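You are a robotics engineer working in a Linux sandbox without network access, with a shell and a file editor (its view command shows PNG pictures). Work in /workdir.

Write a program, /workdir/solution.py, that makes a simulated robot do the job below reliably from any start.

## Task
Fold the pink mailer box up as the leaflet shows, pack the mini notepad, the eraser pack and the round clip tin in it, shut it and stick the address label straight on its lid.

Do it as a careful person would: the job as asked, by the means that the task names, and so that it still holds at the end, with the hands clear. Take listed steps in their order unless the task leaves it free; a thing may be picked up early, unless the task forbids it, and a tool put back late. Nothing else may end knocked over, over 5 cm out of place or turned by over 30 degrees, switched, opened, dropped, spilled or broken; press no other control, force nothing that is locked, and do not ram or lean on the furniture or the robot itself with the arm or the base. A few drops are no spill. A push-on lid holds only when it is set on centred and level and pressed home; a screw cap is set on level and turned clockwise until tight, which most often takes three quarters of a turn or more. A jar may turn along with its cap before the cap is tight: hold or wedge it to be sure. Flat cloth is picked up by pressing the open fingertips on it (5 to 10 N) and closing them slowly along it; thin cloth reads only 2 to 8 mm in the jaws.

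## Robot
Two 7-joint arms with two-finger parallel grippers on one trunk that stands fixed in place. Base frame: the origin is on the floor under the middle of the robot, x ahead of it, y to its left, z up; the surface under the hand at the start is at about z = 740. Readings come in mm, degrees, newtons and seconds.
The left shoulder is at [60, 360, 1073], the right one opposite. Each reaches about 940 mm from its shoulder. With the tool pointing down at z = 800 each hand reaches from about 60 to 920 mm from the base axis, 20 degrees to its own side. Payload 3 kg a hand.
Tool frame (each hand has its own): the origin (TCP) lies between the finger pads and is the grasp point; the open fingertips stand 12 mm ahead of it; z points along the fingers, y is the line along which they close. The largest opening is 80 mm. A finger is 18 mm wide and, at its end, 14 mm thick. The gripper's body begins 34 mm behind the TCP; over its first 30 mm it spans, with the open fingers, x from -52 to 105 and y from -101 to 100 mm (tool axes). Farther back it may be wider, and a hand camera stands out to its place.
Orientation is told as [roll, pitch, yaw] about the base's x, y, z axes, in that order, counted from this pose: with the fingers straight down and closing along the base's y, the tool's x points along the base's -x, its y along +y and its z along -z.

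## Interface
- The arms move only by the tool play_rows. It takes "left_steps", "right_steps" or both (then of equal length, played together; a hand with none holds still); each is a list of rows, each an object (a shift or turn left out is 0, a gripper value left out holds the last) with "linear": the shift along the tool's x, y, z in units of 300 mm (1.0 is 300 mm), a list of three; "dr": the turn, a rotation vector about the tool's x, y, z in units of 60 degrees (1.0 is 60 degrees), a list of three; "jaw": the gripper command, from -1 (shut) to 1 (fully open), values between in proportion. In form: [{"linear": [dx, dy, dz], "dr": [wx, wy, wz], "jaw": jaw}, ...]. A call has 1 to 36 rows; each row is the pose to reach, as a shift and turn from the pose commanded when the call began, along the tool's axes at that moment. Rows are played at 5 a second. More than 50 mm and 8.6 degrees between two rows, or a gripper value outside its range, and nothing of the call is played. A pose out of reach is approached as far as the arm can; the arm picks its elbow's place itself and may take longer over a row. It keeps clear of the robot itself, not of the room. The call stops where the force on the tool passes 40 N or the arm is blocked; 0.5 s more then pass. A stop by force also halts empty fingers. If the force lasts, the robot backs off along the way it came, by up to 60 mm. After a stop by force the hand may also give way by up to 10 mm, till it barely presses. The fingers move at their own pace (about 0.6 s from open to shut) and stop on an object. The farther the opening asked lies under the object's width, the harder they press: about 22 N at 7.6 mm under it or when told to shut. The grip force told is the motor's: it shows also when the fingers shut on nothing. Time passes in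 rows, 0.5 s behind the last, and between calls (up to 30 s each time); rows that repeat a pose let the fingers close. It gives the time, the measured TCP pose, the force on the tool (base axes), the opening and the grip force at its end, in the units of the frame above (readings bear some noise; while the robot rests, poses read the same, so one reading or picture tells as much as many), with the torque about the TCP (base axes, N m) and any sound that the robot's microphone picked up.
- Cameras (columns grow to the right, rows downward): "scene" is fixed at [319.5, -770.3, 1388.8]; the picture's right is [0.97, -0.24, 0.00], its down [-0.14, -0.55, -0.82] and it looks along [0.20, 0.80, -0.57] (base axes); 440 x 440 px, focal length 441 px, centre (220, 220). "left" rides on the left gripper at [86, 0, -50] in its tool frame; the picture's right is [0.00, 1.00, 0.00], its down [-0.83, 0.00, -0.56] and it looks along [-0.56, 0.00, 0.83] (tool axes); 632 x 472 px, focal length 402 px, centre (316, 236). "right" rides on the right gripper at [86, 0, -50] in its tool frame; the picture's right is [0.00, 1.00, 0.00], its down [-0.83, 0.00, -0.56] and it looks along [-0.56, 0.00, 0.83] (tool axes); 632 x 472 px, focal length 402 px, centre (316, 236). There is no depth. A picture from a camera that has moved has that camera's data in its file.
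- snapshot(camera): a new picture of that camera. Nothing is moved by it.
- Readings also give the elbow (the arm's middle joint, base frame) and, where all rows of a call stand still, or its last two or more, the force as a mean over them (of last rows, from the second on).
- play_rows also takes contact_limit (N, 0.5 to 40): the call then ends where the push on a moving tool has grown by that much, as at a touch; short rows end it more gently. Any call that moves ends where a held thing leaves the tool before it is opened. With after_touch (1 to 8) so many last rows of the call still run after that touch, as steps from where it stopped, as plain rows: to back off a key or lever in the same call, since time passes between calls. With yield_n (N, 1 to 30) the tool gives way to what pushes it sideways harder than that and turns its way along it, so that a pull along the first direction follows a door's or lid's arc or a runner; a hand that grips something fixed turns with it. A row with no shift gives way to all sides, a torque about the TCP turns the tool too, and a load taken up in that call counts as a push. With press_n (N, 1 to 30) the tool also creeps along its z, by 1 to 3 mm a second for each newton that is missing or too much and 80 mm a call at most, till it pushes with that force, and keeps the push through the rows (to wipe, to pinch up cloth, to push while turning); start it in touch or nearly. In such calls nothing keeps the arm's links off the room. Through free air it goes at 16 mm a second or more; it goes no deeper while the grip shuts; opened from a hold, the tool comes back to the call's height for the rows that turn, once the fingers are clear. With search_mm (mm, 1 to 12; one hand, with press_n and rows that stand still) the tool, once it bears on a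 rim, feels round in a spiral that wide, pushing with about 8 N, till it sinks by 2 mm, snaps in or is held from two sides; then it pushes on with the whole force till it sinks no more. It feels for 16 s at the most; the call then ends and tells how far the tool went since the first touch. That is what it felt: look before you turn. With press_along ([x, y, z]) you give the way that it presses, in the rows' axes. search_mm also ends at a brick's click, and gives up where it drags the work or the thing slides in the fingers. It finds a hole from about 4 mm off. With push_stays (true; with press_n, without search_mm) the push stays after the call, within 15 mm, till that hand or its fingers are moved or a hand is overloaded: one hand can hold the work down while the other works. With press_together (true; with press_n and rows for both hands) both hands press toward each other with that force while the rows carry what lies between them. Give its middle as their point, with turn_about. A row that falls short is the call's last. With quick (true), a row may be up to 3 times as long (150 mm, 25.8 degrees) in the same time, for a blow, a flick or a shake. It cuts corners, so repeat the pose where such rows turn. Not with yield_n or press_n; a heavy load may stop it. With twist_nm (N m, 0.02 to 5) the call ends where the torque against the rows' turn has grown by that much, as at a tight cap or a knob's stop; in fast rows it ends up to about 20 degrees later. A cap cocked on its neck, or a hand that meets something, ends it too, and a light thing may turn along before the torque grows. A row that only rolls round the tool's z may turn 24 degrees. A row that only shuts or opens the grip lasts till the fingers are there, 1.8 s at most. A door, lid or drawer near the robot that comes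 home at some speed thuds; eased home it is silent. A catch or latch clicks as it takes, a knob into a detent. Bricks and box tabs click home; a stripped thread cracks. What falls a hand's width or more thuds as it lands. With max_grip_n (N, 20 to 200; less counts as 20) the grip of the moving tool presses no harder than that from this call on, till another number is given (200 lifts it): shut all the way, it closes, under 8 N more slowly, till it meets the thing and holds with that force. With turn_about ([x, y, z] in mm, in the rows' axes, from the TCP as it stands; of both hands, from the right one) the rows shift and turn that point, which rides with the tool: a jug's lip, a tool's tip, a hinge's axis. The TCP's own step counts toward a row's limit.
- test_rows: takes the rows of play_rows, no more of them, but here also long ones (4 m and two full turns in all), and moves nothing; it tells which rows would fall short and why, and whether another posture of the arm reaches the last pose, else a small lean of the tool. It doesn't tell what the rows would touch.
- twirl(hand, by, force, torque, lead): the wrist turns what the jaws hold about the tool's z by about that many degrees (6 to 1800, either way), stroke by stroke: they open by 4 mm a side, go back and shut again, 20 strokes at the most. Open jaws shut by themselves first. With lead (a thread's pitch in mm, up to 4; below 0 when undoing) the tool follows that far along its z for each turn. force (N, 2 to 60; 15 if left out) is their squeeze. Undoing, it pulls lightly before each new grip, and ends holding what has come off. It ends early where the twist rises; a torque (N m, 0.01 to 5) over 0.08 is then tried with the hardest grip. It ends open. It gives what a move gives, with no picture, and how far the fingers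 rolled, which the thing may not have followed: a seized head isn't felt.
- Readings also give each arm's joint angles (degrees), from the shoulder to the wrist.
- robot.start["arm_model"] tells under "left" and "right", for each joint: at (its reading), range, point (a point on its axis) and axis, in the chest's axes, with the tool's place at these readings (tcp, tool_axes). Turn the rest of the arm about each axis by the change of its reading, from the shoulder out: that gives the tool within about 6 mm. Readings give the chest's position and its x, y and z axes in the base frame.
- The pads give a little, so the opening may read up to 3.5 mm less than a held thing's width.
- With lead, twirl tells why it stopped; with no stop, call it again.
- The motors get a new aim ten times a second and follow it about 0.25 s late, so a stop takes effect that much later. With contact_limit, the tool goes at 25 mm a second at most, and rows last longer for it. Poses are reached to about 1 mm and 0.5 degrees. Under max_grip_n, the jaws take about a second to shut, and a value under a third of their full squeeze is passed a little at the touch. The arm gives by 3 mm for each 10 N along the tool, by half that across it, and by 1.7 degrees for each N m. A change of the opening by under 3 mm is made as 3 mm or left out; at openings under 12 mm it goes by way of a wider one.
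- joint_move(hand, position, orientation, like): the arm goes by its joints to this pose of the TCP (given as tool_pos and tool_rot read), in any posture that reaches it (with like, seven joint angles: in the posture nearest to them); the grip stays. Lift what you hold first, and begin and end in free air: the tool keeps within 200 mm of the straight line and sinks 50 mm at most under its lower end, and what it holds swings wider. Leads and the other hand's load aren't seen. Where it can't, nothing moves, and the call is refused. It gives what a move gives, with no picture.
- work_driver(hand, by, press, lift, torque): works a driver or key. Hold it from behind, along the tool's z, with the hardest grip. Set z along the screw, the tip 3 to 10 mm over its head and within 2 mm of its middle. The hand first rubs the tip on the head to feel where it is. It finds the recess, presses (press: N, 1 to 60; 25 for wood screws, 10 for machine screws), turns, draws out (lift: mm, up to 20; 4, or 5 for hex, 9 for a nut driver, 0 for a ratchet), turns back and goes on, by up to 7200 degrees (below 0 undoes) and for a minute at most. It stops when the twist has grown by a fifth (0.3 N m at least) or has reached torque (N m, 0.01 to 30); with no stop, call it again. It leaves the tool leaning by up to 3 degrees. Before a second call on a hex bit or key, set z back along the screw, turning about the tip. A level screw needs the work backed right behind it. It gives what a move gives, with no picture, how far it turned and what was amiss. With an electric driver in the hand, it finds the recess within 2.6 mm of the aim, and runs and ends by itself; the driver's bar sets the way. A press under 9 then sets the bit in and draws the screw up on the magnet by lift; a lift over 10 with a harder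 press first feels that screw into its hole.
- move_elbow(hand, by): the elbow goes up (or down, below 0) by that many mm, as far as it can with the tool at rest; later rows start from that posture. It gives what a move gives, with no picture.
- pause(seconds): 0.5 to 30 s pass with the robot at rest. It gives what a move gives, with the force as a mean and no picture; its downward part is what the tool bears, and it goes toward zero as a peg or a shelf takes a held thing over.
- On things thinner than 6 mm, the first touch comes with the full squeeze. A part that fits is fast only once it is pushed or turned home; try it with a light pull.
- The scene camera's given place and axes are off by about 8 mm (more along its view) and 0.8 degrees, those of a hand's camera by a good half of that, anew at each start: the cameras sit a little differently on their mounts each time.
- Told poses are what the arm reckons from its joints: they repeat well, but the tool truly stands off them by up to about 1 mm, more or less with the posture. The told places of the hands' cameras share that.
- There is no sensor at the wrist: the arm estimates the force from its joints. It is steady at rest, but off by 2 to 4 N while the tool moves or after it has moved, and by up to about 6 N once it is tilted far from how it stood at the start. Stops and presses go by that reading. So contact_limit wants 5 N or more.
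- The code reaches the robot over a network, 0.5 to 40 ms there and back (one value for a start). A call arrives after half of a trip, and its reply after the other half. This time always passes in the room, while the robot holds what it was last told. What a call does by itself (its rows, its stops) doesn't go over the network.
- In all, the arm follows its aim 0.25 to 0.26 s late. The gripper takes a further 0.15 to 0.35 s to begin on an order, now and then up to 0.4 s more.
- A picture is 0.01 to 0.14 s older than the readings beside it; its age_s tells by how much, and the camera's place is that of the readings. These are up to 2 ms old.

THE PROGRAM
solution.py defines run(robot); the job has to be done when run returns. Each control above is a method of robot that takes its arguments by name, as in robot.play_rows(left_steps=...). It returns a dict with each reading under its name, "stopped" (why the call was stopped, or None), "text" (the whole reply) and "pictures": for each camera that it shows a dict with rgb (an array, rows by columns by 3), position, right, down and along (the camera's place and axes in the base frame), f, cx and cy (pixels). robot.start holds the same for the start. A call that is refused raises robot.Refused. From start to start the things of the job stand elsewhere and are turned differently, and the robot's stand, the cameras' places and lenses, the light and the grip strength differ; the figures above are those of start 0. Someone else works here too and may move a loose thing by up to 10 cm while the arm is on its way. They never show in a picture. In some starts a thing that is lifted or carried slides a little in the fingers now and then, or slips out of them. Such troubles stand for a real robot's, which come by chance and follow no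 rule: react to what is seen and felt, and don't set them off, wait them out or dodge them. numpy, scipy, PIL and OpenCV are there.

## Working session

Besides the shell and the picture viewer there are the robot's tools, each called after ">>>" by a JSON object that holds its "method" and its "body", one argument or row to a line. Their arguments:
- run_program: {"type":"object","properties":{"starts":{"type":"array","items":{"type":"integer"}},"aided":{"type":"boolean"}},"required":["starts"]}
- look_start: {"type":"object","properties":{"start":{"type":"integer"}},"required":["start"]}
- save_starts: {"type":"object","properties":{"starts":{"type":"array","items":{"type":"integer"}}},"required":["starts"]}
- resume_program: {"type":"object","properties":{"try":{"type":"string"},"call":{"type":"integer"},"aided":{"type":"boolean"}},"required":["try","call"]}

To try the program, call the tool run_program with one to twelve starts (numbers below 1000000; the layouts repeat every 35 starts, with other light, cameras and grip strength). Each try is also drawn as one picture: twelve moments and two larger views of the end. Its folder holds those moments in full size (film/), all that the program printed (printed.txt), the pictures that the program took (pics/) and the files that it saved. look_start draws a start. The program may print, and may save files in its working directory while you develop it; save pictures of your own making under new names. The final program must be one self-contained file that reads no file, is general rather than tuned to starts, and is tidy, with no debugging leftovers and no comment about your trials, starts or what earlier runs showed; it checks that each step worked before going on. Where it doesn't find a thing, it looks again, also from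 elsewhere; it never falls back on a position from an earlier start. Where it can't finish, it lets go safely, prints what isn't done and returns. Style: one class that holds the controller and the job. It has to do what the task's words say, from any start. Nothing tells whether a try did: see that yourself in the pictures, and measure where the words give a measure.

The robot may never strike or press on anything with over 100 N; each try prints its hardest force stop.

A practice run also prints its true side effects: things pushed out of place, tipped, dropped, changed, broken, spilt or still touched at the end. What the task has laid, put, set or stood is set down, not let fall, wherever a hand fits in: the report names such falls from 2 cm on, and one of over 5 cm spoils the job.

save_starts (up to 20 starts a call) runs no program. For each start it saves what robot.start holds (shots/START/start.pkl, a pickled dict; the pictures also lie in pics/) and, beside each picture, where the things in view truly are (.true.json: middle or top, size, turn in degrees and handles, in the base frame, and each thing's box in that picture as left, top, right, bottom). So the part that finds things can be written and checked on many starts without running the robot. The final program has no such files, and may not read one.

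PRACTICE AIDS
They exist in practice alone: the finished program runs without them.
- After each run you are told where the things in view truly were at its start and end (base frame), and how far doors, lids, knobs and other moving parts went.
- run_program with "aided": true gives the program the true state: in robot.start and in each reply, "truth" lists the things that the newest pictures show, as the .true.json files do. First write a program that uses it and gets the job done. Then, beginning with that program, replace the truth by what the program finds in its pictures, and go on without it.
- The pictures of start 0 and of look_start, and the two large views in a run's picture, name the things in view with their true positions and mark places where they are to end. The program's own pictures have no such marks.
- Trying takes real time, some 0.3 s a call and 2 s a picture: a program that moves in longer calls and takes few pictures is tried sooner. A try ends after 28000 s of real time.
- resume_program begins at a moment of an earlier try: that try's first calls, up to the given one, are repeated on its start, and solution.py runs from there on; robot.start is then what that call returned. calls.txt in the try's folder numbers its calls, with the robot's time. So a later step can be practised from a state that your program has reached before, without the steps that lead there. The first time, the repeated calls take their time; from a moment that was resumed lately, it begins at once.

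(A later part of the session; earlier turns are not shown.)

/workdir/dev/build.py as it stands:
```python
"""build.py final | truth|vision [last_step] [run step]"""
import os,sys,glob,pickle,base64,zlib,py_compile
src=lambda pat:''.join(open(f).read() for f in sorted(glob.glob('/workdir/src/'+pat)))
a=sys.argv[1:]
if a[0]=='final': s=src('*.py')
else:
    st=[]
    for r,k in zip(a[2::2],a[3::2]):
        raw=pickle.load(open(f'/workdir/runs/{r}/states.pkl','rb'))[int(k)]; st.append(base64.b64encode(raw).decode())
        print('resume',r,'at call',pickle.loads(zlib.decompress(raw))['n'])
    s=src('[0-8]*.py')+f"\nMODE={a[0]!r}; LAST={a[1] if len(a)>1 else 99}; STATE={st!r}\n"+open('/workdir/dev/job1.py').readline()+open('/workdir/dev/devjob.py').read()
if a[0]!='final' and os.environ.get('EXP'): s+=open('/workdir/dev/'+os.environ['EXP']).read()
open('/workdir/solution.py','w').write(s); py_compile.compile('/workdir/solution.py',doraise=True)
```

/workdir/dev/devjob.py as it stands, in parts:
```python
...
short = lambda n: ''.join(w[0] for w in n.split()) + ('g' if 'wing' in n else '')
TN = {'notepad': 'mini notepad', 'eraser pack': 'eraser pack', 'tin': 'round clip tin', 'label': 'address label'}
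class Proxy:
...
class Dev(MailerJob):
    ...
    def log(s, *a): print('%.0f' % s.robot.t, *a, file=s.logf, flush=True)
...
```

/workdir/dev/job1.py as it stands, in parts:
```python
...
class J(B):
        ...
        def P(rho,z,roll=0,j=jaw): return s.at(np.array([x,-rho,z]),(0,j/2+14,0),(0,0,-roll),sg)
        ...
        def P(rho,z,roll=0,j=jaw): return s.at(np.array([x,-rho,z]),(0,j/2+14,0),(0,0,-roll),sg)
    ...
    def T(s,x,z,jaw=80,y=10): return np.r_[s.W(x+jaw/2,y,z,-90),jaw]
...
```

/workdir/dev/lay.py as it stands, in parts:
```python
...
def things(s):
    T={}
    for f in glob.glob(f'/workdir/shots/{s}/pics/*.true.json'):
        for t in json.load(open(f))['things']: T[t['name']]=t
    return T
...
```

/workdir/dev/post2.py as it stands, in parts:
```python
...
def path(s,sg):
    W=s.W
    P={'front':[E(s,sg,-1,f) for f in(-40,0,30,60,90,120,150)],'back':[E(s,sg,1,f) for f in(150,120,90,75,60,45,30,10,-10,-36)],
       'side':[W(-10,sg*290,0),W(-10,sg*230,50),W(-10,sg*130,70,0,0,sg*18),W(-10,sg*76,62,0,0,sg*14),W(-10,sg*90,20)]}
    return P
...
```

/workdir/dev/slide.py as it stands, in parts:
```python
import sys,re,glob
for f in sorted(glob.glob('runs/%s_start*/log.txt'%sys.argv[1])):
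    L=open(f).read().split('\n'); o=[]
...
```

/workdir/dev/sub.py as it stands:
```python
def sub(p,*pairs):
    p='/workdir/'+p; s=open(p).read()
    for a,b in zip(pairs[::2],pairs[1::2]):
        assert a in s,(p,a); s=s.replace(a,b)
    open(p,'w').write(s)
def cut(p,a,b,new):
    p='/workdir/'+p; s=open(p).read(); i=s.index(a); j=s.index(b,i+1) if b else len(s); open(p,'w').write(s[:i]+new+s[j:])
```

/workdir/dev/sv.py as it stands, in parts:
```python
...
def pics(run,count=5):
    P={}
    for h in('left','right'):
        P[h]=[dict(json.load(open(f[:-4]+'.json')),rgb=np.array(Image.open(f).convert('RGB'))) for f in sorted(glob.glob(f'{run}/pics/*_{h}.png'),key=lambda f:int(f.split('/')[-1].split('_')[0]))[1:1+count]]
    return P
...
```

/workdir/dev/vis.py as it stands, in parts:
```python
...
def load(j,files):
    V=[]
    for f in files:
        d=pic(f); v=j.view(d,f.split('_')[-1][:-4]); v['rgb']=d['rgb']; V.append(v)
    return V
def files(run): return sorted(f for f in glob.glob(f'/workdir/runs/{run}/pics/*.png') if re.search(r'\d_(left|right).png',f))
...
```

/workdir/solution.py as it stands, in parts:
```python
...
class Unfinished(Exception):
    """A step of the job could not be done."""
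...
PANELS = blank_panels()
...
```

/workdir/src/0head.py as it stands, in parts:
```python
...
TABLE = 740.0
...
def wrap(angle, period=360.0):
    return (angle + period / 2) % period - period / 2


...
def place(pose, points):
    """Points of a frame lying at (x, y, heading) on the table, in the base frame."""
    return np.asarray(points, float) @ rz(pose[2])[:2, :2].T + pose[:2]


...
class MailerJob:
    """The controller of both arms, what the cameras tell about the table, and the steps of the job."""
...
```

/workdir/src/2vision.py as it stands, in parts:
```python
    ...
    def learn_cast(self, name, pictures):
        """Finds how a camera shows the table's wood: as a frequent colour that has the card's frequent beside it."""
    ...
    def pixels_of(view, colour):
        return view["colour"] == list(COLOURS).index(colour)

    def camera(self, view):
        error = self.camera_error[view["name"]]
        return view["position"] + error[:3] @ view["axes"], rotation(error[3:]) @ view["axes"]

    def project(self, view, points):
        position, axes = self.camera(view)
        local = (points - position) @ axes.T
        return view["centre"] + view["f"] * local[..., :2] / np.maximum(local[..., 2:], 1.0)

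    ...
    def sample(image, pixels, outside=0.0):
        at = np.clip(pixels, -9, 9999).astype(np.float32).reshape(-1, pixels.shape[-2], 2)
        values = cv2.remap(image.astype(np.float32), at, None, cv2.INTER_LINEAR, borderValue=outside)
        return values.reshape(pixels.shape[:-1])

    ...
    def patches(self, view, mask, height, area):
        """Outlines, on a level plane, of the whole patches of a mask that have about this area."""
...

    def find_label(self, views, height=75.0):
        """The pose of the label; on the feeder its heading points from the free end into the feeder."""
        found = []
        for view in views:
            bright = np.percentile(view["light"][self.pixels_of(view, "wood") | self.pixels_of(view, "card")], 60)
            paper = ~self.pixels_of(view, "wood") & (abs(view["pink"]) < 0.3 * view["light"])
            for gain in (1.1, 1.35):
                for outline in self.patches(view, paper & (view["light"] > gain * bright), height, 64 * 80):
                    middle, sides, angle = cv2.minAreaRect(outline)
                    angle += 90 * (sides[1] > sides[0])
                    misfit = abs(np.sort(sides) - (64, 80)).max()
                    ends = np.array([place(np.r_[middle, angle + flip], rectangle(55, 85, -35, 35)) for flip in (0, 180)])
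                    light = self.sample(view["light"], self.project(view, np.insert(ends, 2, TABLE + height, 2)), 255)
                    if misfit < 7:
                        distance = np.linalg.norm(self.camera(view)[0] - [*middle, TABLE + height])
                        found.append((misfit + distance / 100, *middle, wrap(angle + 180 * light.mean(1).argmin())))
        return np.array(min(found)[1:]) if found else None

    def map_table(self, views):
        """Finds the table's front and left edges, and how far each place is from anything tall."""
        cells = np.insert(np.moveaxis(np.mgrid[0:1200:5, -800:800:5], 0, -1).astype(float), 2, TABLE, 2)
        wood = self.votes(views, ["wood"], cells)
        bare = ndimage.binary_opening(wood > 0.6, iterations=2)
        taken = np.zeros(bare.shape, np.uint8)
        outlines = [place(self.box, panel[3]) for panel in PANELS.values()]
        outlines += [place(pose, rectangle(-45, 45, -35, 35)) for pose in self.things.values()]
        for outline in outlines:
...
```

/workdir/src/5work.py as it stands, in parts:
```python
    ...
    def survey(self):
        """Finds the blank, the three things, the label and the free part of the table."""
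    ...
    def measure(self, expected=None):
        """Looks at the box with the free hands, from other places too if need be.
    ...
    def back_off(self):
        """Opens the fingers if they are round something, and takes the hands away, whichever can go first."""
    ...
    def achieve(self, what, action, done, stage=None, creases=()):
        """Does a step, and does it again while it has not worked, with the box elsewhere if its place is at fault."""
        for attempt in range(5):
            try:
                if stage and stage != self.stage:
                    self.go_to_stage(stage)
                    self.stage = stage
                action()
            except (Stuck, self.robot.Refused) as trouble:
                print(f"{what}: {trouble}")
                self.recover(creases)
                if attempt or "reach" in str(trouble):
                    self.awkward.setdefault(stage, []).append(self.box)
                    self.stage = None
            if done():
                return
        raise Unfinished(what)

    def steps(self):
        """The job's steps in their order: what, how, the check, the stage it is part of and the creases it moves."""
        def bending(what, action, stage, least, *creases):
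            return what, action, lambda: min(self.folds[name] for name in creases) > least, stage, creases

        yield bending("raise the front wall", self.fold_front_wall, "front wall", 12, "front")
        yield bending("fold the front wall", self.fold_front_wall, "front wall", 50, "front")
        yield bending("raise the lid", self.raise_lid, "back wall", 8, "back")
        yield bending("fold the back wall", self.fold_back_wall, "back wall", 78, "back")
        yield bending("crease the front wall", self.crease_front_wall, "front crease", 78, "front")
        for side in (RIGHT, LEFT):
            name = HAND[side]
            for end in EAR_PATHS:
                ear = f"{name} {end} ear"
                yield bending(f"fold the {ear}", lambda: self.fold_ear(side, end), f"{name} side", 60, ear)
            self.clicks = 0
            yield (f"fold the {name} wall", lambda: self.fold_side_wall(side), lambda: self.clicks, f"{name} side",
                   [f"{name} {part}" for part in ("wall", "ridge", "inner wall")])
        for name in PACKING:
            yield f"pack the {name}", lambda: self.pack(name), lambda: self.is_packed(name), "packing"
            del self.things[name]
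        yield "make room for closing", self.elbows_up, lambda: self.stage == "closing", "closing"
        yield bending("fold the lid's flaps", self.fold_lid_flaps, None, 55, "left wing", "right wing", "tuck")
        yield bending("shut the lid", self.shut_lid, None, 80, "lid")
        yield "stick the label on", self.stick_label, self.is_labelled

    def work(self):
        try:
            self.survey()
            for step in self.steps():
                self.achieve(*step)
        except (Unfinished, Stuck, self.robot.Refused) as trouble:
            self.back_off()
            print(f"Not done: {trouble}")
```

View /tmp/a.png

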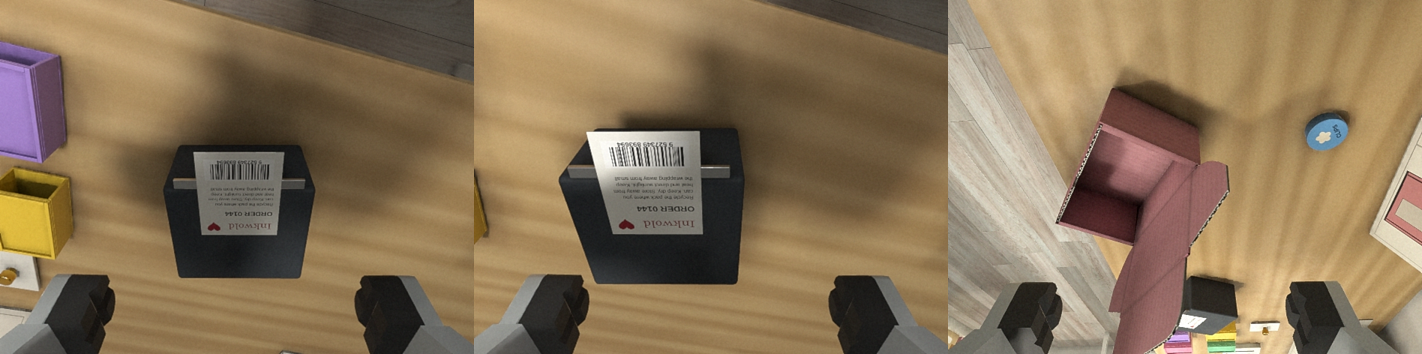

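```bash
cd /workdir; grep -n "find_label" src/*.py | cut -c1-120; python - <<'E'
import re
p='src/2vision.py'; s=open(p).read()
a=s.index('    def find_label('); b=s.index('    def map_table')
s=s[:a]+'''    def find_label(self, views):
        """The pose of the label, a pale patch on the dark feeder; its heading points from its free end inward."""
        def light(x0, x1):
            points = place(pose, np.mgrid[x0:x1:5, -25:26:5].reshape(2, -1).T)
            return np.median(self.sample(view["light"], self.project(view, np.insert(points, 2, TABLE + 75, 1)), 255))

        found = []
        for view in views:
            bright = np.percentile(view["light"][self.pixels_of(view, "wood") | self.pixels_of(view, "card")], 60)
            paper = ~self.pixels_of(view, "wood") & (abs(view["pink"]) < 0.3 * view["light"])
            for gain in (0.5, 0.65, 0.85, 1.1, 1.35):
                for outline in self.patches(view, paper & (view["light"] > gain * bright), 75, 64 * 80):
                    middle, sides, angle = cv2.minAreaRect(outline)
                    pose = np.r_[middle, wrap(angle + 90 * (sides[1] > sides[0]), 180)]
                    misfit = abs(np.sort(sides) - (64, 80)).max()
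                    if misfit < 7 and light(55, 85) < 0.6 * light(-30, 30):
                        distance = np.linalg.norm(self.camera(view)[0] - [*middle, TABLE + 75])
                        found.append((misfit + distance / 100, *pose))
        return np.array(min(found)[1:]) if found else None

'''+s[b:]
open(p,'w').write(s)
E
python dev/build.py final; cat dev/sv.py | cut -c1-220; sed -n 1,30p dev/vis.py | cut -c1-200
```

```text
src/2vision.py:241:    def find_label(self, views, height=75.0):
src/4job.py:505:            found = self.find_label([self.snap(RIGHT)])
src/5work.py:21:            self.label = self.find_label(views)
"""sv.py RUN...: redo the survey's finding on runs' pictures"""
from vis import *
import sys,json,glob
from PIL import Image
def pics(run,count=5):
    P={}
    for h in('left','right'):
        P[h]=[dict(json.load(open(f[:-4]+'.json')),rgb=np.array(Image.open(f).convert('RGB'))) for f in sorted(glob.glob(f'{run}/pics/*_{h}.png'),key=lambda f:int(f.split('/')[-1].split('_')[0]))[1:1+count]]
    return P
def survey(run):
    j=MailerJob(FakeRobot); P=pics(run)
    for h in P: j.learn_cast(h,P[h])
    V=[j.view(p,h) for h in P for p in P[h]]
    j.box = np.array([560.0, -30.0, 0.0]); j.search_box(V, np.arange(-260, 261, 20), np.arange(0, 360, 10)); j.search_box(V, np.arange(-18, 19, 6), np.arange(-9, 10, 3))
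    q=j.fit_box(V, {}, calibrate=True); j.things={n:j.find_thing(n,V) for n in THINGS}; j.label=j.find_label(V)
    return j,V,q
if __name__=='__main__':
  for run in sys.argv[1:]:
    j,V,q=survey(run)
    print(run[5:],'%.2f'%q, j.box.round(), *[None if t is None else t[:2].round() for t in [*j.things.values(),j.label]], *['%.2f,%.2f'%tuple(w) for w in j.wood.values()],flush=True)
import sys,glob,json,re,cv2,numpy as np,pickle
sys.path.insert(0,'/workdir/dev'); np.set_printoptions(precision=1,suppress=True,linewidth=200)
from lay import things
src=''.join(open(f).read() for f in sorted(glob.glob('/workdir/src/[0-8]*.py')))
exec(compile(src,'src','exec'),globals())
class FakeRobot:
    start=pickle.load(open('/workdir/shots/0/start.pkl','rb'))
def pic(p):
    d=json.load(open(p[:-4]+'.json')); d['rgb']=cv2.imread(p)[:,:,::-1].copy(); return d
def load(j,files):
    V=[]
    for f in files:
        d=pic(f); v=j.view(d,f.split('_')[-1][:-4]); v['rgb']=d['rgb']; V.append(v)
    return V
def files(run): return sorted(f for f in glob.glob(f'/workdir/runs/{run}/pics/*.png') if re.search(r'\d_(left|right).png',f))
def truebox(s):
    t=things(s)['pink mailer box']; return np.array([*t['centre'][:2],wrap(t['yaw']+90)])
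def draw(j,v,reach=4):
    im=v['rgb'][:,:,::-1].copy()
    for M,t,p in zip(*j.panel_frames(),PANELS.values()):
        c=np.c_[p[3],np.full(len(p[3]),1.5)]@M.T+t; cv2.polylines(im,[np.round(j.project(v,c)*8).astype('i4')],True,(255,255,0),1,cv2.LINE_AA,3)
    for q in j.match_outline(v,reach)[3]: cv2.circle(im,tuple(np.round(q).astype(int).tolist()),1,(0,255,255),-1)
    return im
```

```bash
cd /workdir; cat > dev/lab4.py <<'E'
from sv import *
for run in sys.argv[1:]:
    st=int(run.split('start')[1])%35
    j=MailerJob(FakeRobot); P=pics(run)
    if len(P['left'])<5: continue
    for h in P: j.learn_cast(h,P[h])
    V=[j.view(p,h) for h in P for p in P[h]]
    try: t=things(st)['address label']; T=np.r_[t['centre'][:2],wrap(t['yaw']+90)]
    except KeyError: T=None
    S=j.find_label(V); T=S if T is None else T
    e=lambda f:'None' if f is None else '%.0f/%.0f'%(np.linalg.norm((f-T)[:2]),wrap(f[2]-T[2]))
    N=[int(m) for m in re.findall(r'#(\d+) locate_label',open(run+'/log.txt').read())]
    out=[]
    for n in N:
        f=glob.glob(f'{run}/pics/{n+1:03d}_right.png')
        if f: out.append(e(j.find_label(load(j,f))))
    print(run[5:].replace('_start',':'),e(S),sum(j.find_label([v]) is not None for v in V),*out,end=' | ',flush=True)
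E
(python dev/lab4.py runs/096* runs/097* > /tmp/l1.txt 2>&1 &); python dev/lab4.py runs/100* runs/102* > /tmp/l2.txt 2>&1; sleep 8; cat /tmp/l1.txt /tmp/l2.txt
```

```text
096:36 10/1 2 | 096:41 None 0 | 096:42 3/-0 4 | 096:43 4/-0 2 | 096:45 6/0 3 | 096:46 1/0 2 | 096:49 7/-0 3 | 096:50 6/0 3 | 096:51 9/-1 1 | 096:59 6/0 1 | 097:42 3/-0 4 | 097:43 4/0 2 | 097:52 8/-0 2 | 097:54 7/0 1 | 097:56 2/-1 2 | 097:57 2/-1 2 | 097:58 0/0 2 | 097:61 5/-1 2 | 097:62 5/-0 2 | 097:63 4/-1 2 | 100:58 0/0 2 | 100:65 6/-0 5 | 100:66 3/-0 1 | 100:68 5/-0 2 | 100:69 5/1 1 | 100:70 4/-0 3 | 100:75 8/0 1 | 100:95 8/-0 1 | 102:113 10/0 2 | 102:118 8/1 1 | 102:119 4/0 3 | 102:122 6/-0 2 | 102:128 0/0 2 | 102:129 4/0 1 | 102:130 13/0 1 | 102:134 4/-0 1 | 102:135 3/-1 5 | 102:136 5/-0 1 | 
```

```bash
cd /workdir; python - <<'E'
import sys; sys.path.insert(0,'dev')
from sub import sub
sub('dev/lab4.py','''    for n in N:
        f=glob.glob(f'{run}/pics/{n+1:03d}_right.png')
        if f: out.append(e(j.find_label(load(j,f))))''','''    for f in [f for f in files(run[5:]) if 'right' in f][-8:]:
        d=json.load(open(f[:-4]+'.json'))
        if T is not None and np.linalg.norm(np.array(d['position'][:2])-place(T,(-130,0)))<75: out.append(e(j.find_label(load(j,[f]))))''')
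E
cat > /tmp/t.py <<'E'
import sys; sys.path.insert(0,'dev')
from sv import *
run='runs/096_start41'; j=MailerJob(FakeRobot); P=pics(run)
for h in P: j.learn_cast(h,P[h])
t=things(6)['address label']; T=np.r_[t['centre'][:2],wrap(t['yaw']+90)]; print(T); ims=[]
for p in P['right']:
    view=j.view(p,'right'); c=j.project(view,np.array([[*T[:2],815.]]))[0]
    if 20<c[0]<612 and 20<c[1]<452:
        bright = np.percentile(view["light"][j.pixels_of(view, "wood") | j.pixels_of(view, "card")], 60)
        paper = ~j.pixels_of(view, "wood") & (abs(view["pink"]) < 0.3 * view["light"])
        def light(x0,x1):
            points = place(T, np.mgrid[x0:x1:5, -25:26:5].reshape(2, -1).T)
            return np.median(j.sample(view["light"], j.project(view, np.insert(points, 2, TABLE + 75, 1)), 255))
        print(c,bright,light(-30,30),light(55,85),[np.round(cv2.minAreaRect(o)[1]) for g in (.5,.65,.85,1.1,1.35) for o in j.patches(view,paper&(view['light']>g*bright),75,64*80)])
        ims.append(cv2.getRectSubPix(p['rgb'],(200,200),tuple(map(float,c))))
Image.fromarray(np.hstack(ims)).save('/tmp/a.png')
E
python /tmp/t.py; head -3 runs/096_start41/printed.txt | cut -c1-100; (python dev/lab4.py runs/096* runs/097* > /tmp/l1.txt 2>&1 &); python dev/lab4.py runs/100* runs/102* > /tmp/l2.txt 2>&1; sleep 12; cat /tmp/l1.txt /tmp/l2.txt | sed -E 's/[0-9]+:([0-9]+) [^ ]+ [0-9]+/\1/g'
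```

```text
[ 595. -470.  -21.]
[ 95.4 338. ] 170.26823 253.2616 92.40469 []
44 survey [519 -132 -12.7] [0 392 -90 -253] [594 -471 -21]
  ! fold_ear 1220 row 12 (left hand): the force on the tool passed its limit at 40 N (the readings a
fold the right front ear: stopped in row 12 (left hand): the force on the tool passed its limit at 4
36 9/-0 | 41 8/-0 | 42 | 43 | 45 5/-0 | 46 0/0 | 49 5/-1 | 50 2/-0 | 51 7/0 | 59 3/-0 | 42 2/0 | 43 7/-0 | 52 None None None None None 8/-0 None None | 54 3/0 | 56 None None None None None 1/-1 290/5 290/5 | 57 3/-0 | 58 | 61 None None None None 5/-0 None None | 62 4/-0 | 63 4/-0 | 58 | 65 None None None None None None None None | 66 | 68 4/-0 | 69 5/1 | 70 None None None None None 3/0 None None | 75 10/0 | 95 7/0 | 113 7/-0 | 118 5/1 | 119 3/-0 3/-0 4/-1 | 122 None None None None None 5/0 None None | 128 2/0 | 129 5/0 | 130 5/0 | 134 4/-0 | 135 | 136 2/0 3/1 3/0 | 
```

View /tmp/a.png

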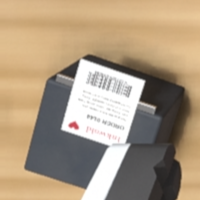

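```bash
cd /workdir; awk 'length>120{print FILENAME":"FNR": "$0}' src/*.py; python - <<'E'
import ast,re
s=open('solution.py').read(); t=ast.parse(s)
names=[n.name for n in ast.walk(t) if isinstance(n,ast.FunctionDef)]+[x.id for n in t.body if isinstance(n,ast.Assign) for y in n.targets for x in ast.walk(y) if isinstance(x,ast.Name)]
print([n for n in names if len(re.findall(r'\b'+n+r'\b',s))<2])
print([n.name for n in t.body if isinstance(n,ast.ClassDef)], re.findall(r'open\(|pickle|truth|start \d|print\(.*',s))
E
grep -n "#" src/*.py | grep -v -- "-----" | cut -c1-170; cat src/9run.py
```

```text
src/4job.py:24:         yaws = np.arange(-120, 61, 15) if name == "tin" else wrap(heading + turned + 30, 180) - 30 + np.array([0, 180, -180])
src/4job.py:401:             self.measure({f"{name} wall": (90, 93), f"{name} ridge": (70, 90), f"{name} inner wall": (90, 120), **walls})
src/5work.py:32:         loose = {name: 4 for name, angle in self.folds.items() if angle or self.folds.get(PANELS[name][0]) or name in moved}
['__init__']
['Stuck', 'Unfinished', 'MailerJob'] ['print(f"look at the box: {trouble}")', 'print(f"{what}: {trouble}")', 'print(f"Not done: {trouble}")']
src/0head.py:31:# Colours as (log red/green, log blue/green), relative to the table's wood.
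src/0head.py:36:# A hand with its camera, seen from above, as rectangles (x0, x1, y0, y1).
src/0head.py:39:# What each stage needs, as rectangles and points of the box frame. card: where the box lies;
src/0head.py:40:# fingers: where fingers come down to the table; hands: where the hands pass low; rests: what must lie on the table.
src/0head.py:60:# How an ear is pushed round, by its angle: the hand's yaw and lean, the point pushed (up the wall, out along
src/0head.py:61:# the ear) and the angle of the wall that carries the ear.
src/0head.py:71:# Where each thing goes in the box (x, y), and how it is held: turn against its long side, offset and lean of the hand.
src/4job.py:518:        # Close to the shoulder the hand looks and turns farther out, or the elbow would swing in against the trunk.
src/4job.py:539:        # The far finger holds the label down while the near one, opening, peels itself off the glue.


def run(robot):
    MailerJob(robot).work()
```

```bash
cd /workdir; sed -n 394,402p src/4job.py; cat > /tmp/e.py <<'E'
import sys; sys.path.insert(0,'dev')
from sub import sub
sub('src/4job.py',
'''        yaws = np.arange(-120, 61, 15) if name == "tin" else wrap(heading + turned + 30, 180) - 30 + np.array([0, 180, -180])
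''',
'''        square_on = wrap(heading + turned + 30, 180) - 30 + np.array([0, 180, -180])
        yaws = np.arange(-120, 61, 15) if name == "tin" else square_on
''',
'''            self.measure({f"{name} wall": (90, 93), f"{name} ridge": (70, 90), f"{name} inner wall": (90, 120), **walls})
''',
'''            self.measure({f"{name} wall": (90, 93), f"{name} ridge": (70, 90), f"{name} inner wall": (90, 120),
                          **walls})
''')
sub('src/5work.py',
'''        loose = {name: 4 for name, angle in self.folds.items() if angle or self.folds.get(PANELS[name][0]) or name in moved}
''',
'''        loose = {name: 4 for name, angle in self.folds.items()
                 if angle or self.folds.get(PANELS[name][0]) or name in moved}
''',
'''            del self.things[name]
''','''            self.things.pop(name, None)
''',
'''    def work(self):
        try:
            self.survey()
            for step in self.steps():
                self.achieve(*step)
        except (Unfinished, Stuck, self.robot.Refused) as trouble:
            self.back_off()
            print(f"Not done: {trouble}")
''',
'''    def work(self):
        step, steps = ("find the things on the table",), self.steps()
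        try:
            self.survey()
            for step in steps:
                self.achieve(*step)
        except (Unfinished, Stuck, self.robot.Refused) as trouble:
            self.back_off()
            print(f"Giving up, as {trouble}. Not done: {', '.join(what for what, *_ in [step, *steps])}.")
''',
'''        raise Unfinished(what)
''','''        raise Unfinished(f"five tries to {what} have failed")
''')
E
python /tmp/e.py; python dev/build.py final; awk 'length>120' solution.py | wc -l; KIN=0 timeout 200 python dev/dry.py 1 2>&1 | cut -c1-200; cp solution.py bak/final_103.py; cp -r src bak/src_103
```

```text
        self.go(side, (-10, 84, 130), (-20, 200, 170))
        walls = {"front": (88, 95), "back": (88, 95)}
        if self.clicks:
            for part in ("wall", "ridge", "inner wall", "front ear", "back ear"):
                self.folds[f"{name} {part}"] = 90.0
            self.measure(walls)
        else:
            self.measure({f"{name} wall": (90, 93), f"{name} ridge": (70, 90), f"{name} inner wall": (90, 120), **walls})

0
1 [606.5 -59.3 -27.4] c566,-71,-27 c526,-119,-12 >526,-11,8 >536,-47,-2
  t=904 
```

>>> {"method": "run_program", "body": {
  "starts": [2026,2030,2032,2033,2035,2036,2039,2045,2048,2050],
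  "aided": false
}}

```text
start 2026: the program ran to its end; ended at 1648 s after 839 calls; force stops 0; side effects: none; picture: runs/103_start2026/film.png
truly, at the start (base frame, mm): pink mailer box middle [558.0, -160.0, 741.0], turned -98.0 degrees; mini notepad middle [495.0, 79.0, 748.0], turned -114.0 degrees; pink mailer box inside top [562.0, -161.0, 743.0], turned -98.0 degrees; eraser pack middle [585.0, 172.0, 748.0], turned 176.0 degrees; round clip tin middle [714.0, 140.0, 748.0], turned 112.0 degrees; address label middle [557.0, -497.0, 815.0], turned -76.0 degrees; pink mailer box right outer wall middle [540.0, -287.0, 741.0], turned to -0.0 degrees (shut 90.0, open 0.0); pink mailer box right wall top middle [535.0, -324.0, 741.0], turned to 0.0 degrees (shut 90.0, open 0.0); pink mailer box right back ear middle [630.0, -287.0, 741.0], turned to 0.0 degrees (shut 90.0, open 0.0); pink mailer box right inner wall middle [529.0, -361.0, 741.0], turned to 0.0 degrees (shut 90.0, open 0.0); pink mailer box right front ear middle [453.0, -261.0, 741.0], turned to -0.0 degrees (shut 90.0, open 0.0); label feeder middle [598.0, -487.0, 777.0], turned -76.0 degrees; pink mailer box back wall middle [648.0, -173.0, 741.0], turned to -0.0 degrees (shut 90.0, open 0.0); pink mailer box right lid wing middle [721.0, -292.0, 741.0], turned to 0.0 degrees (shut 90.0, open 0.0); pink mailer box left inner wall middle [587.0, 41.0, 741.0], turned to 0.0 degrees (shut 90.0, open 0.0); pink mailer box front wall middle [468.0, -147.0, 741.0], turned to 0.0 degrees (shut 90.0, open 0.0)
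truly, at the end (base frame, mm): address label middle [546.0, -104.0, 810.0], turned -90.0 degrees; pink mailer box right wall top middle [545.0, -174.0, 811.0], turned to 87.7 degrees (shut 90.0, open 0.0); pink mailer box left wall top middle [548.0, 6.0, 810.0], turned to 91.6 degrees (shut 90.0, open 0.0); pink mailer box right lid wing middle [547.0, -160.0, 783.0], turned to 103.0 degrees (shut 90.0, open 0.0); pink mailer box right outer wall middle [545.0, -178.0, 776.0], turned to 89.6 degrees (shut 90.0, open 0.0); pink mailer box right inner wall middle [545.0, -170.0, 777.0], turned to 91.7 degrees (shut 90.0, open 0.0); pink mailer box lid middle [547.0, -84.0, 808.0], turned to 91.5 degrees (shut 90.0, open 0.0); pink mailer box left outer wall middle [548.0, 9.0, 776.0], turned to 89.6 degrees (shut 90.0, open 0.0); pink mailer box left lid wing middle [550.0, -6.0, 783.0], turned to 97.9 degrees (shut 90.0, open 0.0); pink mailer box left inner wall middle [548.0, 2.0, 776.0], turned to 87.8 degrees (shut 90.0, open 0.0); pink mailer box front wall middle [490.0, -83.0, 776.0], turned to 89.4 degrees (shut 90.0, open 0.0); pink mailer box tuck flap middle [493.0, -83.0, 775.0], turned to 88.1 degrees (shut 90.0, open 0.0); pink mailer box back wall middle [602.0, -85.0, 776.0], turned to 90.9 degrees (shut 90.0, open 0.0); label feeder middle [598.0, -487.0, 777.0], turned -76.0 degrees
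truly, parts that move: pink mailer box right outer wall turns from 90 (shut) to 0 (open) degrees: -0 at the start, -0 to 90.5 on the way, 89.6 at the end; pink mailer box right wall top turns from 90 (shut) to 0 (open) degrees: 0 at the start, -0.1 to 89.7 on the way, 87.7 at the end; pink mailer box right back ear turns from 90 (shut) to 0 (open) degrees: 0 at the start, -44 to 153 on the way, 89.5 at the end; pink mailer box right inner wall turns from 90 (shut) to 0 (open) degrees: 0 at the start, -0.1 to 139.7 on the way, 91.7 at the end; pink mailer box right front ear turns from 90 (shut) to 0 (open) degrees: -0 at the start, -41.4 to 158.8 on the way, 89.5 at the end; pink mailer box back wall turns from 90 (shut) to 0 (open) degrees: -0 at the start, -0 to 153.4 on the way, 90.9 at the end; pink mailer box right lid wing turns from 90 (shut) to 0 (open) degrees: 0 at the start, 0 to 172 on the way, 103 at the end; pink mailer box left inner wall turns from 90 (shut) to 0 (open) degrees: 0 at the start, -0.3 to 140.7 on the way, 87.8 at the end
fold the back wall: a pose is out of reach
crease the front wall: the box does not come to its place

start 2030: the program ran to its end; ended at 1113 s after 500 calls; force stops 2, the hardest at 43 N; side effects: none; picture: runs/103_start2030/film.png
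truly, at the start (base frame, mm): pink mailer box middle [461.0, -8.0, 741.0], turned -100.0 degrees; mini notepad middle [459.0, 330.0, 748.0], turned -101.0 degrees; pink mailer box inside top [464.0, -9.0, 743.0], turned -100.0 degrees; eraser pack middle [623.0, 186.0, 748.0], turned -102.0 degrees; round clip tin middle [407.0, 236.0, 748.0], turned 23.0 degrees; address label middle [624.0, -355.0, 815.0], turned -104.0 degrees; pink mailer box right lid wing middle [618.0, -146.0, 741.0], turned to 0.0 degrees (shut 90.0, open 0.0); pink mailer box right back ear middle [528.0, -137.0, 741.0], turned to 0.0 degrees (shut 90.0, open 0.0); pink mailer box lid middle [638.0, -41.0, 741.0], turned to -0.0 degrees (shut 90.0, open 0.0); pink mailer box back wall middle [550.0, -24.0, 741.0], turned to -0.0 degrees (shut 90.0, open 0.0); pink mailer box right outer wall middle [437.0, -134.0, 741.0], turned to -0.0 degrees (shut 90.0, open 0.0); pink mailer box tuck flap middle [722.0, -56.0, 741.0], turned to -0.0 degrees (shut 90.0, open 0.0); pink mailer box right wall top middle [431.0, -171.0, 741.0], turned to 0.0 degrees (shut 90.0, open 0.0); pink mailer box left inner wall middle [497.0, 192.0, 741.0], turned to 0.0 degrees (shut 90.0, open 0.0); pink mailer box right inner wall middle [424.0, -208.0, 741.0], turned to 0.0 degrees (shut 90.0, open 0.0); pink mailer box left wall top middle [490.0, 155.0, 741.0], turned to 0.0 degrees (shut 90.0, open 0.0)
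truly, at the end (base frame, mm): address label middle [503.0, -26.0, 810.0], turned -90.0 degrees; pink mailer box right wall top middle [498.0, -99.0, 810.0], turned to 93.0 degrees (shut 90.0, open 0.0); pink mailer box left wall top middle [505.0, 82.0, 811.0], turned to 86.0 degrees (shut 90.0, open 0.0); pink mailer box right outer wall middle [498.0, -102.0, 776.0], turned to 89.6 degrees (shut 90.0, open 0.0); pink mailer box right lid wing middle [500.0, -85.0, 783.0], turned to 103.0 degrees (shut 90.0, open 0.0); pink mailer box left lid wing middle [507.0, 70.0, 783.0], turned to 97.8 degrees (shut 90.0, open 0.0); pink mailer box left outer wall middle [506.0, 85.0, 776.0], turned to 89.6 degrees (shut 90.0, open 0.0); pink mailer box left inner wall middle [505.0, 78.0, 777.0], turned to 93.4 degrees (shut 90.0, open 0.0); pink mailer box right inner wall middle [498.0, -95.0, 776.0], turned to 86.4 degrees (shut 90.0, open 0.0); pink mailer box lid middle [502.0, -8.0, 808.0], turned to 91.5 degrees (shut 90.0, open 0.0); pink mailer box front wall middle [445.0, -6.0, 776.0], turned to 89.4 degrees (shut 90.0, open 0.0); pink mailer box tuck flap middle [448.0, -6.0, 775.0], turned to 88.1 degrees (shut 90.0, open 0.0); pink mailer box back wall middle [557.0, -11.0, 776.0], turned to 90.9 degrees (shut 90.0, open 0.0); label feeder middle [666.0, -366.0, 777.0], turned -104.0 degrees; purple drawer frame middle [445.0, -540.0, 763.0], turned -90.0 degrees
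truly, parts that move: pink mailer box right lid wing turns from 90 (shut) to 0 (open) degrees: 0 at the start, 0 to 172 on the way, 103 at the end; pink mailer box right back ear turns from 90 (shut) to 0 (open) degrees: 0 at the start, -45 to 155.2 on the way, 89.5 at the end; pink mailer box lid turns from 90 (shut) to 0 (open) degrees: -0 at the start, -3.2 to 91.5 on the way, 91.5 at the end; pink mailer box back wall turns from 90 (shut) to 0 (open) degrees: -0 at the start, -0 to 153.5 on the way, 90.9 at the end; pink mailer box right outer wall turns from 90 (shut) to 0 (open) degrees: -0 at the start, -0 to 90.4 on the way, 89.6 at the end; pink mailer box tuck flap turns from 90 (shut) to 0 (open) degrees: -0 at the start, -0 to 114.8 on the way, 88.1 at the end; pink mailer box right wall top turns from 90 (shut) to 0 (open) degrees: 0 at the start, 0 to 94.2 on the way, 93 at the end; pink mailer box left inner wall turns from 90 (shut) to 0 (open) degrees: 0 at the start, -0.2 to 139.9 on the way, 93.4 at the end
shut the lid: stopped in row 9 (left hand): the force on the tool passed its limit at 43 N (the readings are from after the stop); the commanded pose is now the measured one

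start 2032: the program ran to its end; ended at 1079 s after 506 calls; force stops 1, the hardest at 40 N; side effects: none; picture: runs/103_start2032/film.png
truly, at the start (base frame, mm): pink mailer box middle [468.0, 29.0, 741.0], turned -83.0 degrees; mini notepad middle [643.0, 296.0, 748.0], turned -14.0 degrees; pink mailer box inside top [472.0, 29.0, 743.0], turned -83.0 degrees; eraser pack middle [541.0, 234.0, 748.0], turned -27.0 degrees; round clip tin middle [554.0, 346.0, 748.0], turned -68.0 degrees; address label middle [381.0, -371.0, 815.0], turned -106.0 degrees; pink mailer box right back ear middle [571.0, -75.0, 741.0], turned to 0.0 degrees (shut 90.0, open 0.0); pink mailer box right lid wing middle [660.0, -56.0, 741.0], turned to 0.0 degrees (shut 90.0, open 0.0); pink mailer box left inner wall middle [443.0, 230.0, 741.0], turned to 0.0 degrees (shut 90.0, open 0.0); pink mailer box right inner wall middle [492.0, -173.0, 741.0], turned to 0.0 degrees (shut 90.0, open 0.0); pink mailer box left wall top middle [448.0, 193.0, 741.0], turned to 0.0 degrees (shut 90.0, open 0.0); pink mailer box back wall middle [558.0, 40.0, 741.0], turned to -0.0 degrees (shut 90.0, open 0.0); pink mailer box lid middle [647.0, 50.0, 741.0], turned to -0.0 degrees (shut 90.0, open 0.0); pink mailer box left back ear middle [543.0, 154.0, 741.0], turned to 0.0 degrees (shut 90.0, open 0.0); pink mailer box left outer wall middle [452.0, 156.0, 741.0], turned to -0.0 degrees (shut 90.0, open 0.0); pink mailer box left lid wing middle [634.0, 157.0, 741.0], turned to 0.0 degrees (shut 90.0, open 0.0)
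truly, at the end (base frame, mm): address label middle [513.0, -66.0, 810.0], turned -90.0 degrees; pink mailer box left wall top middle [514.0, 46.0, 810.0], turned to 91.5 degrees (shut 90.0, open 0.0); pink mailer box right wall top middle [511.0, -134.0, 811.0], turned to 87.6 degrees (shut 90.0, open 0.0); pink mailer box left lid wing middle [516.0, 35.0, 783.0], turned to 98.1 degrees (shut 90.0, open 0.0); pink mailer box left outer wall middle [514.0, 50.0, 776.0], turned to 89.6 degrees (shut 90.0, open 0.0); pink mailer box right outer wall middle [511.0, -137.0, 776.0], turned to 89.6 degrees (shut 90.0, open 0.0); pink mailer box right lid wing middle [513.0, -120.0, 783.0], turned to 103.1 degrees (shut 90.0, open 0.0); pink mailer box left inner wall middle [514.0, 43.0, 776.0], turned to 87.9 degrees (shut 90.0, open 0.0); pink mailer box right inner wall middle [511.0, -130.0, 777.0], turned to 91.8 degrees (shut 90.0, open 0.0); pink mailer box lid middle [513.0, -44.0, 808.0], turned to 91.5 degrees (shut 90.0, open 0.0); label feeder middle [422.0, -382.0, 777.0], turned -106.0 degrees; pink mailer box front wall middle [455.0, -43.0, 776.0], turned to 89.4 degrees (shut 90.0, open 0.0); pink mailer box tuck flap middle [459.0, -43.0, 775.0], turned to 88.1 degrees (shut 90.0, open 0.0); pink mailer box back wall middle [568.0, -45.0, 776.0], turned to 90.9 degrees (shut 90.0, open 0.0); yellow drawer frame middle [520.0, -540.0, 763.0], turned -90.0 degrees; purple drawer frame middle [395.0, -540.0, 763.0], turned -90.0 degrees
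truly, parts that move: pink mailer box right back ear turns from 90 (shut) to 0 (open) degrees: 0 at the start, -43.8 to 157.3 on the way, 89.5 at the end; pink mailer box right lid wing turns from 90 (shut) to 0 (open) degrees: 0 at the start, 0 to 172 on the way, 103.1 at the end; pink mailer box left inner wall turns from 90 (shut) to 0 (open) degrees: 0 at the start, -0.3 to 138.7 on the way, 87.9 at the end; pink mailer box right inner wall turns from 90 (shut) to 0 (open) degrees: 0 at the start, 0 to 140 on the way, 91.8 at the end; pink mailer box left wall top turns from 90 (shut) to 0 (open) degrees: 0 at the start, -0.6 to 94.2 on the way, 91.5 at the end; pink mailer box back wall turns from 90 (shut) to 0 (open) degrees: -0 at the start, -0.1 to 153.4 on the way, 90.9 at the end; pink mailer box lid turns from 90 (shut) to 0 (open) degrees: -0 at the start, -2 to 91.5 on the way, 91.5 at the end; pink mailer box left back ear turns from 90 (shut) to 0 (open) degrees: 0 at the start, -47.4 to 149.3 on the way, 89.5 at the end

start 2033: the program ran to its end; ended at 1436 s after 672 calls; force stops 2, the hardest at 40 N; side effects: none; picture: runs/103_start2033/film.png
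truly, at the start (base frame, mm): pink mailer box middle [527.0, -134.0, 741.0], turned -106.0 degrees; mini notepad middle [455.0, 222.0, 748.0], turned -132.0 degrees; pink mailer box inside top [530.0, -135.0, 743.0], turned -106.0 degrees; eraser pack middle [646.0, 189.0, 748.0], turned -21.0 degrees; round clip tin middle [415.0, 117.0, 748.0], turned 98.0 degrees; address label middle [465.0, -511.0, 815.0], turned -55.0 degrees; pink mailer box right back ear middle [581.0, -269.0, 741.0], turned to 0.0 degrees (shut 90.0, open 0.0); pink mailer box right lid wing middle [670.0, -287.0, 741.0], turned to 0.0 degrees (shut 90.0, open 0.0); pink mailer box back wall middle [614.0, -159.0, 741.0], turned to -0.0 degrees (shut 90.0, open 0.0); pink mailer box lid middle [700.0, -184.0, 741.0], turned to -0.0 degrees (shut 90.0, open 0.0); pink mailer box right outer wall middle [491.0, -257.0, 741.0], turned to -0.0 degrees (shut 90.0, open 0.0); pink mailer box left inner wall middle [583.0, 62.0, 741.0], turned to 0.0 degrees (shut 90.0, open 0.0); pink mailer box right wall top middle [481.0, -293.0, 741.0], turned to 0.0 degrees (shut 90.0, open 0.0); pink mailer box right inner wall middle [470.0, -329.0, 741.0], turned to 0.0 degrees (shut 90.0, open 0.0); pink mailer box left wall top middle [573.0, 26.0, 741.0], turned to 0.0 degrees (shut 90.0, open 0.0); pink mailer box tuck flap middle [782.0, -207.0, 741.0], turned to -0.0 degrees (shut 90.0, open 0.0)
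truly, at the end (base frame, mm): pink mailer box middle [610.0, -119.0, 741.0], turned -87.0 degrees; mini notepad middle [604.0, -86.0, 751.0], turned -87.0 degrees; pink mailer box inside top [614.0, -119.0, 743.0], turned -87.0 degrees; eraser pack middle [641.0, -144.0, 751.0], turned 5.0 degrees; round clip tin middle [584.0, -147.0, 751.0], turned 156.0 degrees; address label middle [465.0, -511.0, 815.0], turned -55.0 degrees; label feeder middle [500.0, -486.0, 777.0], turned -55.0 degrees; pink mailer box right lid wing middle [641.0, -194.0, 863.0], turned to 103.6 degrees (shut 90.0, open 0.0); pink mailer box right wall top middle [615.0, -209.0, 811.0], turned to 88.0 degrees (shut 90.0, open 0.0); pink mailer box tuck flap middle [653.0, -117.0, 951.0], turned to -0.7 degrees (shut 90.0, open 0.0); pink mailer box right front ear middle [584.0, -211.0, 775.0], turned to 89.5 degrees (shut 90.0, open 0.0); pink mailer box right outer wall middle [615.0, -213.0, 776.0], turned to 89.6 degrees (shut 90.0, open 0.0); pink mailer box right inner wall middle [615.0, -206.0, 777.0], turned to 91.4 degrees (shut 90.0, open 0.0); pink mailer box lid middle [661.0, -116.0, 865.0], turned to 6.0 degrees (shut 90.0, open 0.0); purple drawer frame middle [445.0, -640.0, 763.0], turned -90.0 degrees; pink mailer box front wall middle [554.0, -123.0, 776.0], turned to 90.1 degrees (shut 90.0, open 0.0)
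truly, parts that move: pink mailer box right back ear turns from 90 (shut) to 0 (open) degrees: 0 at the start, -44.3 to 154.9 on the way, 89.5 at the end; pink mailer box right lid wing turns from 90 (shut) to 0 (open) degrees: 0 at the start, 0 to 172 on the way, 103.6 at the end; pink mailer box back wall turns from 90 (shut) to 0 (open) degrees: -0 at the start, -0.1 to 153.5 on the way, 89.7 at the end; pink mailer box lid turns from 90 (shut) to 0 (open) degrees: -0 at the start, -3.7 to 13.6 on the way, 6 at the end; pink mailer box right outer wall turns from 90 (shut) to 0 (open) degrees: -0 at the start, -0 to 90.5 on the way, 89.6 at the end; pink mailer box left inner wall turns from 90 (shut) to 0 (open) degrees: 0 at the start, -0.1 to 140.1 on the way, 86.5 at the end; pink mailer box right wall top turns from 90 (shut) to 0 (open) degrees: 0 at the start, -0.1 to 90.4 on the way, 88 at the end; pink mailer box right inner wall turns from 90 (shut) to 0 (open) degrees: 0 at the start, -0.1 to 140.9 on the way, 91.4 at the end
pack the tin: stopped in row 6 (left hand): the held thing left the tool; the commanded pose is now the measured one
pack the tin: the tin is out of reach, so close to the box
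fold the lid's flaps: a pose is out of reach
fold the lid's flaps: stopped in row 4 (right hand): the force on the tool passed its limit at 40 N (the readings are from after the stop); the commanded pose is now the measured one
fold the lid's flaps: a pose is out of reach
fold the lid's flaps: a pose is out of reach
fold the lid's flaps: a pose is out of reach
Giving up, as five tries to fold the lid's flaps have failed. Not done: fold the lid's flaps, shut the lid, stick the label on.

start 2035: the program ran to its end; ended at 1480 s after 701 calls; force stops 1, the hardest at 40 N; side effects: none; picture: runs/103_start2035/film.png
truly, at the start (base frame, mm): pink mailer box middle [676.0, -78.0, 741.0], turned 67.0 degrees; mini notepad middle [508.0, 203.0, 748.0], turned -170.0 degrees; pink mailer box inside top [672.0, -76.0, 743.0], turned 67.0 degrees; eraser pack middle [639.0, 189.0, 748.0], turned -141.0 degrees; round clip tin middle [583.0, 298.0, 748.0], turned 24.0 degrees; address label middle [580.0, -450.0, 815.0], turned -72.0 degrees; pink mailer box left inner wall middle [596.0, -265.0, 741.0], turned to 0.0 degrees (shut 90.0, open 0.0); pink mailer box left wall top middle [611.0, -231.0, 741.0], turned to 0.0 degrees (shut 90.0, open 0.0); pink mailer box left outer wall middle [626.0, -196.0, 741.0], turned to -0.0 degrees (shut 90.0, open 0.0); pink mailer box left back ear middle [548.0, -149.0, 741.0], turned to 0.0 degrees (shut 90.0, open 0.0); label feeder middle [621.0, -437.0, 777.0], turned -72.0 degrees; pink mailer box left front ear middle [713.0, -219.0, 741.0], turned to -0.0 degrees (shut 90.0, open 0.0); pink mailer box left lid wing middle [468.0, -106.0, 741.0], turned to 0.0 degrees (shut 90.0, open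 0.0); pink mailer box back wall middle [592.0, -42.0, 741.0], turned to -0.0 degrees (shut 90.0, open 0.0); pink mailer box front wall middle [759.0, -113.0, 741.0], turned to 0.0 degrees (shut 90.0, open 0.0); pink mailer box lid middle [510.0, -7.0, 741.0], turned to -0.0 degrees (shut 90.0, open 0.0)
truly, at the end (base frame, mm): address label middle [541.0, -87.0, 810.0], turned -89.0 degrees; pink mailer box right wall top middle [540.0, -157.0, 811.0], turned to 88.0 degrees (shut 90.0, open 0.0); pink mailer box left wall top middle [538.0, 23.0, 811.0], turned to 87.5 degrees (shut 90.0, open 0.0); pink mailer box right lid wing middle [542.0, -143.0, 783.0], turned to 103.1 degrees (shut 90.0, open 0.0); pink mailer box right outer wall middle [541.0, -161.0, 776.0], turned to 89.6 degrees (shut 90.0, open 0.0); pink mailer box right inner wall middle [540.0, -154.0, 777.0], turned to 91.4 degrees (shut 90.0, open 0.0); pink mailer box left outer wall middle [538.0, 26.0, 776.0], turned to 89.6 degrees (shut 90.0, open 0.0); pink mailer box left lid wing middle [540.0, 11.0, 783.0], turned to 98.3 degrees (shut 90.0, open 0.0); pink mailer box left inner wall middle [538.0, 19.0, 777.0], turned to 91.9 degrees (shut 90.0, open 0.0); pink mailer box lid middle [540.0, -67.0, 808.0], turned to 91.5 degrees (shut 90.0, open 0.0); pink mailer box front wall middle [482.0, -68.0, 776.0], turned to 89.4 degrees (shut 90.0, open 0.0); pink mailer box tuck flap middle [485.0, -68.0, 775.0], turned to 88.1 degrees (shut 90.0, open 0.0); pink mailer box back wall middle [595.0, -66.0, 776.0], turned to 90.9 degrees (shut 90.0, open 0.0); label feeder middle [621.0, -437.0, 777.0], turned -72.0 degrees; purple drawer frame middle [495.0, -590.0, 763.0], turned -90.0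 degrees; yellow drawer frame middle [620.0, -590.0, 763.0], turned -90.0 degrees
truly, parts that move: pink mailer box left inner wall turns from 90 (shut) to 0 (open) degrees: 0 at the start, -0.1 to 140.5 on the way, 91.9 at the end; pink mailer box left wall top turns from 90 (shut) to 0 (open) degrees: 0 at the start, -0.5 to 89.7 on the way, 87.5 at the end; pink mailer box left outer wall turns from 90 (shut) to 0 (open) degrees: -0 at the start, -0.1 to 90.5 on the way, 89.6 at the end; pink mailer box left back ear turns from 90 (shut) to 0 (open) degrees: 0 at the start, -46.3 to 149.4 on the way, 89.5 at the end; pink mailer box left front ear turns from 90 (shut) to 0 (open) degrees: -0 at the start, -43.6 to 151.3 on the way, 89.5 at the end; pink mailer box left lid wing turns from 90 (shut) to 0 (open) degrees: 0 at the start, 0 to 171.2 on the way, 98.3 at the end; pink mailer box back wall turns from 90 (shut) to 0 (open) degrees: -0 at the start, -0.1 to 153.1 on the way, 90.9 at the end; pink mailer box front wall turns from 90 (shut) to 0 (open) degrees: 0 at the start, 0 to 152.4 on the way, 89.4 at the end
fold the right wall: the finger does not meet the edge of the blank

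start 2036: the program ran to its end; ended at 1144 s after 540 calls; force stops 0; side effects: none; picture: runs/103_start2036/film.png
truly, at the start (base frame, mm): pink mailer box middle [519.0, -132.0, 741.0], turned -103.0 degrees; mini notepad middle [472.0, 182.0, 748.0], turned 111.0 degrees; pink mailer box inside top [523.0, -133.0, 743.0], turned -103.0 degrees; eraser pack middle [689.0, 28.0, 748.0], turned 160.0 degrees; round clip tin middle [655.0, 176.0, 748.0], turned -88.0 degrees; address label middle [594.0, -470.0, 815.0], turned -111.0 degrees; pink mailer box right outer wall middle [491.0, -257.0, 741.0], turned to -0.0 degrees (shut 90.0, open 0.0); pink mailer box right wall top middle [483.0, -294.0, 741.0], turned to 0.0 degrees (shut 90.0, open 0.0); pink mailer box right front ear middle [407.0, -225.0, 741.0], turned to -0.0 degrees (shut 90.0, open 0.0); pink mailer box right inner wall middle [475.0, -330.0, 741.0], turned to 0.0 degrees (shut 90.0, open 0.0); pink mailer box right back ear middle [582.0, -264.0, 741.0], turned to 0.0 degrees (shut 90.0, open 0.0); pink mailer box front wall middle [431.0, -113.0, 741.0], turned to 0.0 degrees (shut 90.0, open 0.0); pink mailer box back wall middle [608.0, -152.0, 741.0], turned to -0.0 degrees (shut 90.0, open 0.0); pink mailer box right lid wing middle [672.0, -277.0, 741.0], turned to 0.0 degrees (shut 90.0, open 0.0); pink mailer box left inner wall middle [563.0, 66.0, 741.0], turned to 0.0 degrees (shut 90.0, open 0.0); pink mailer box left wall top middle [555.0, 30.0, 741.0], turned to 0.0 degrees (shut 90.0, open 0.0)
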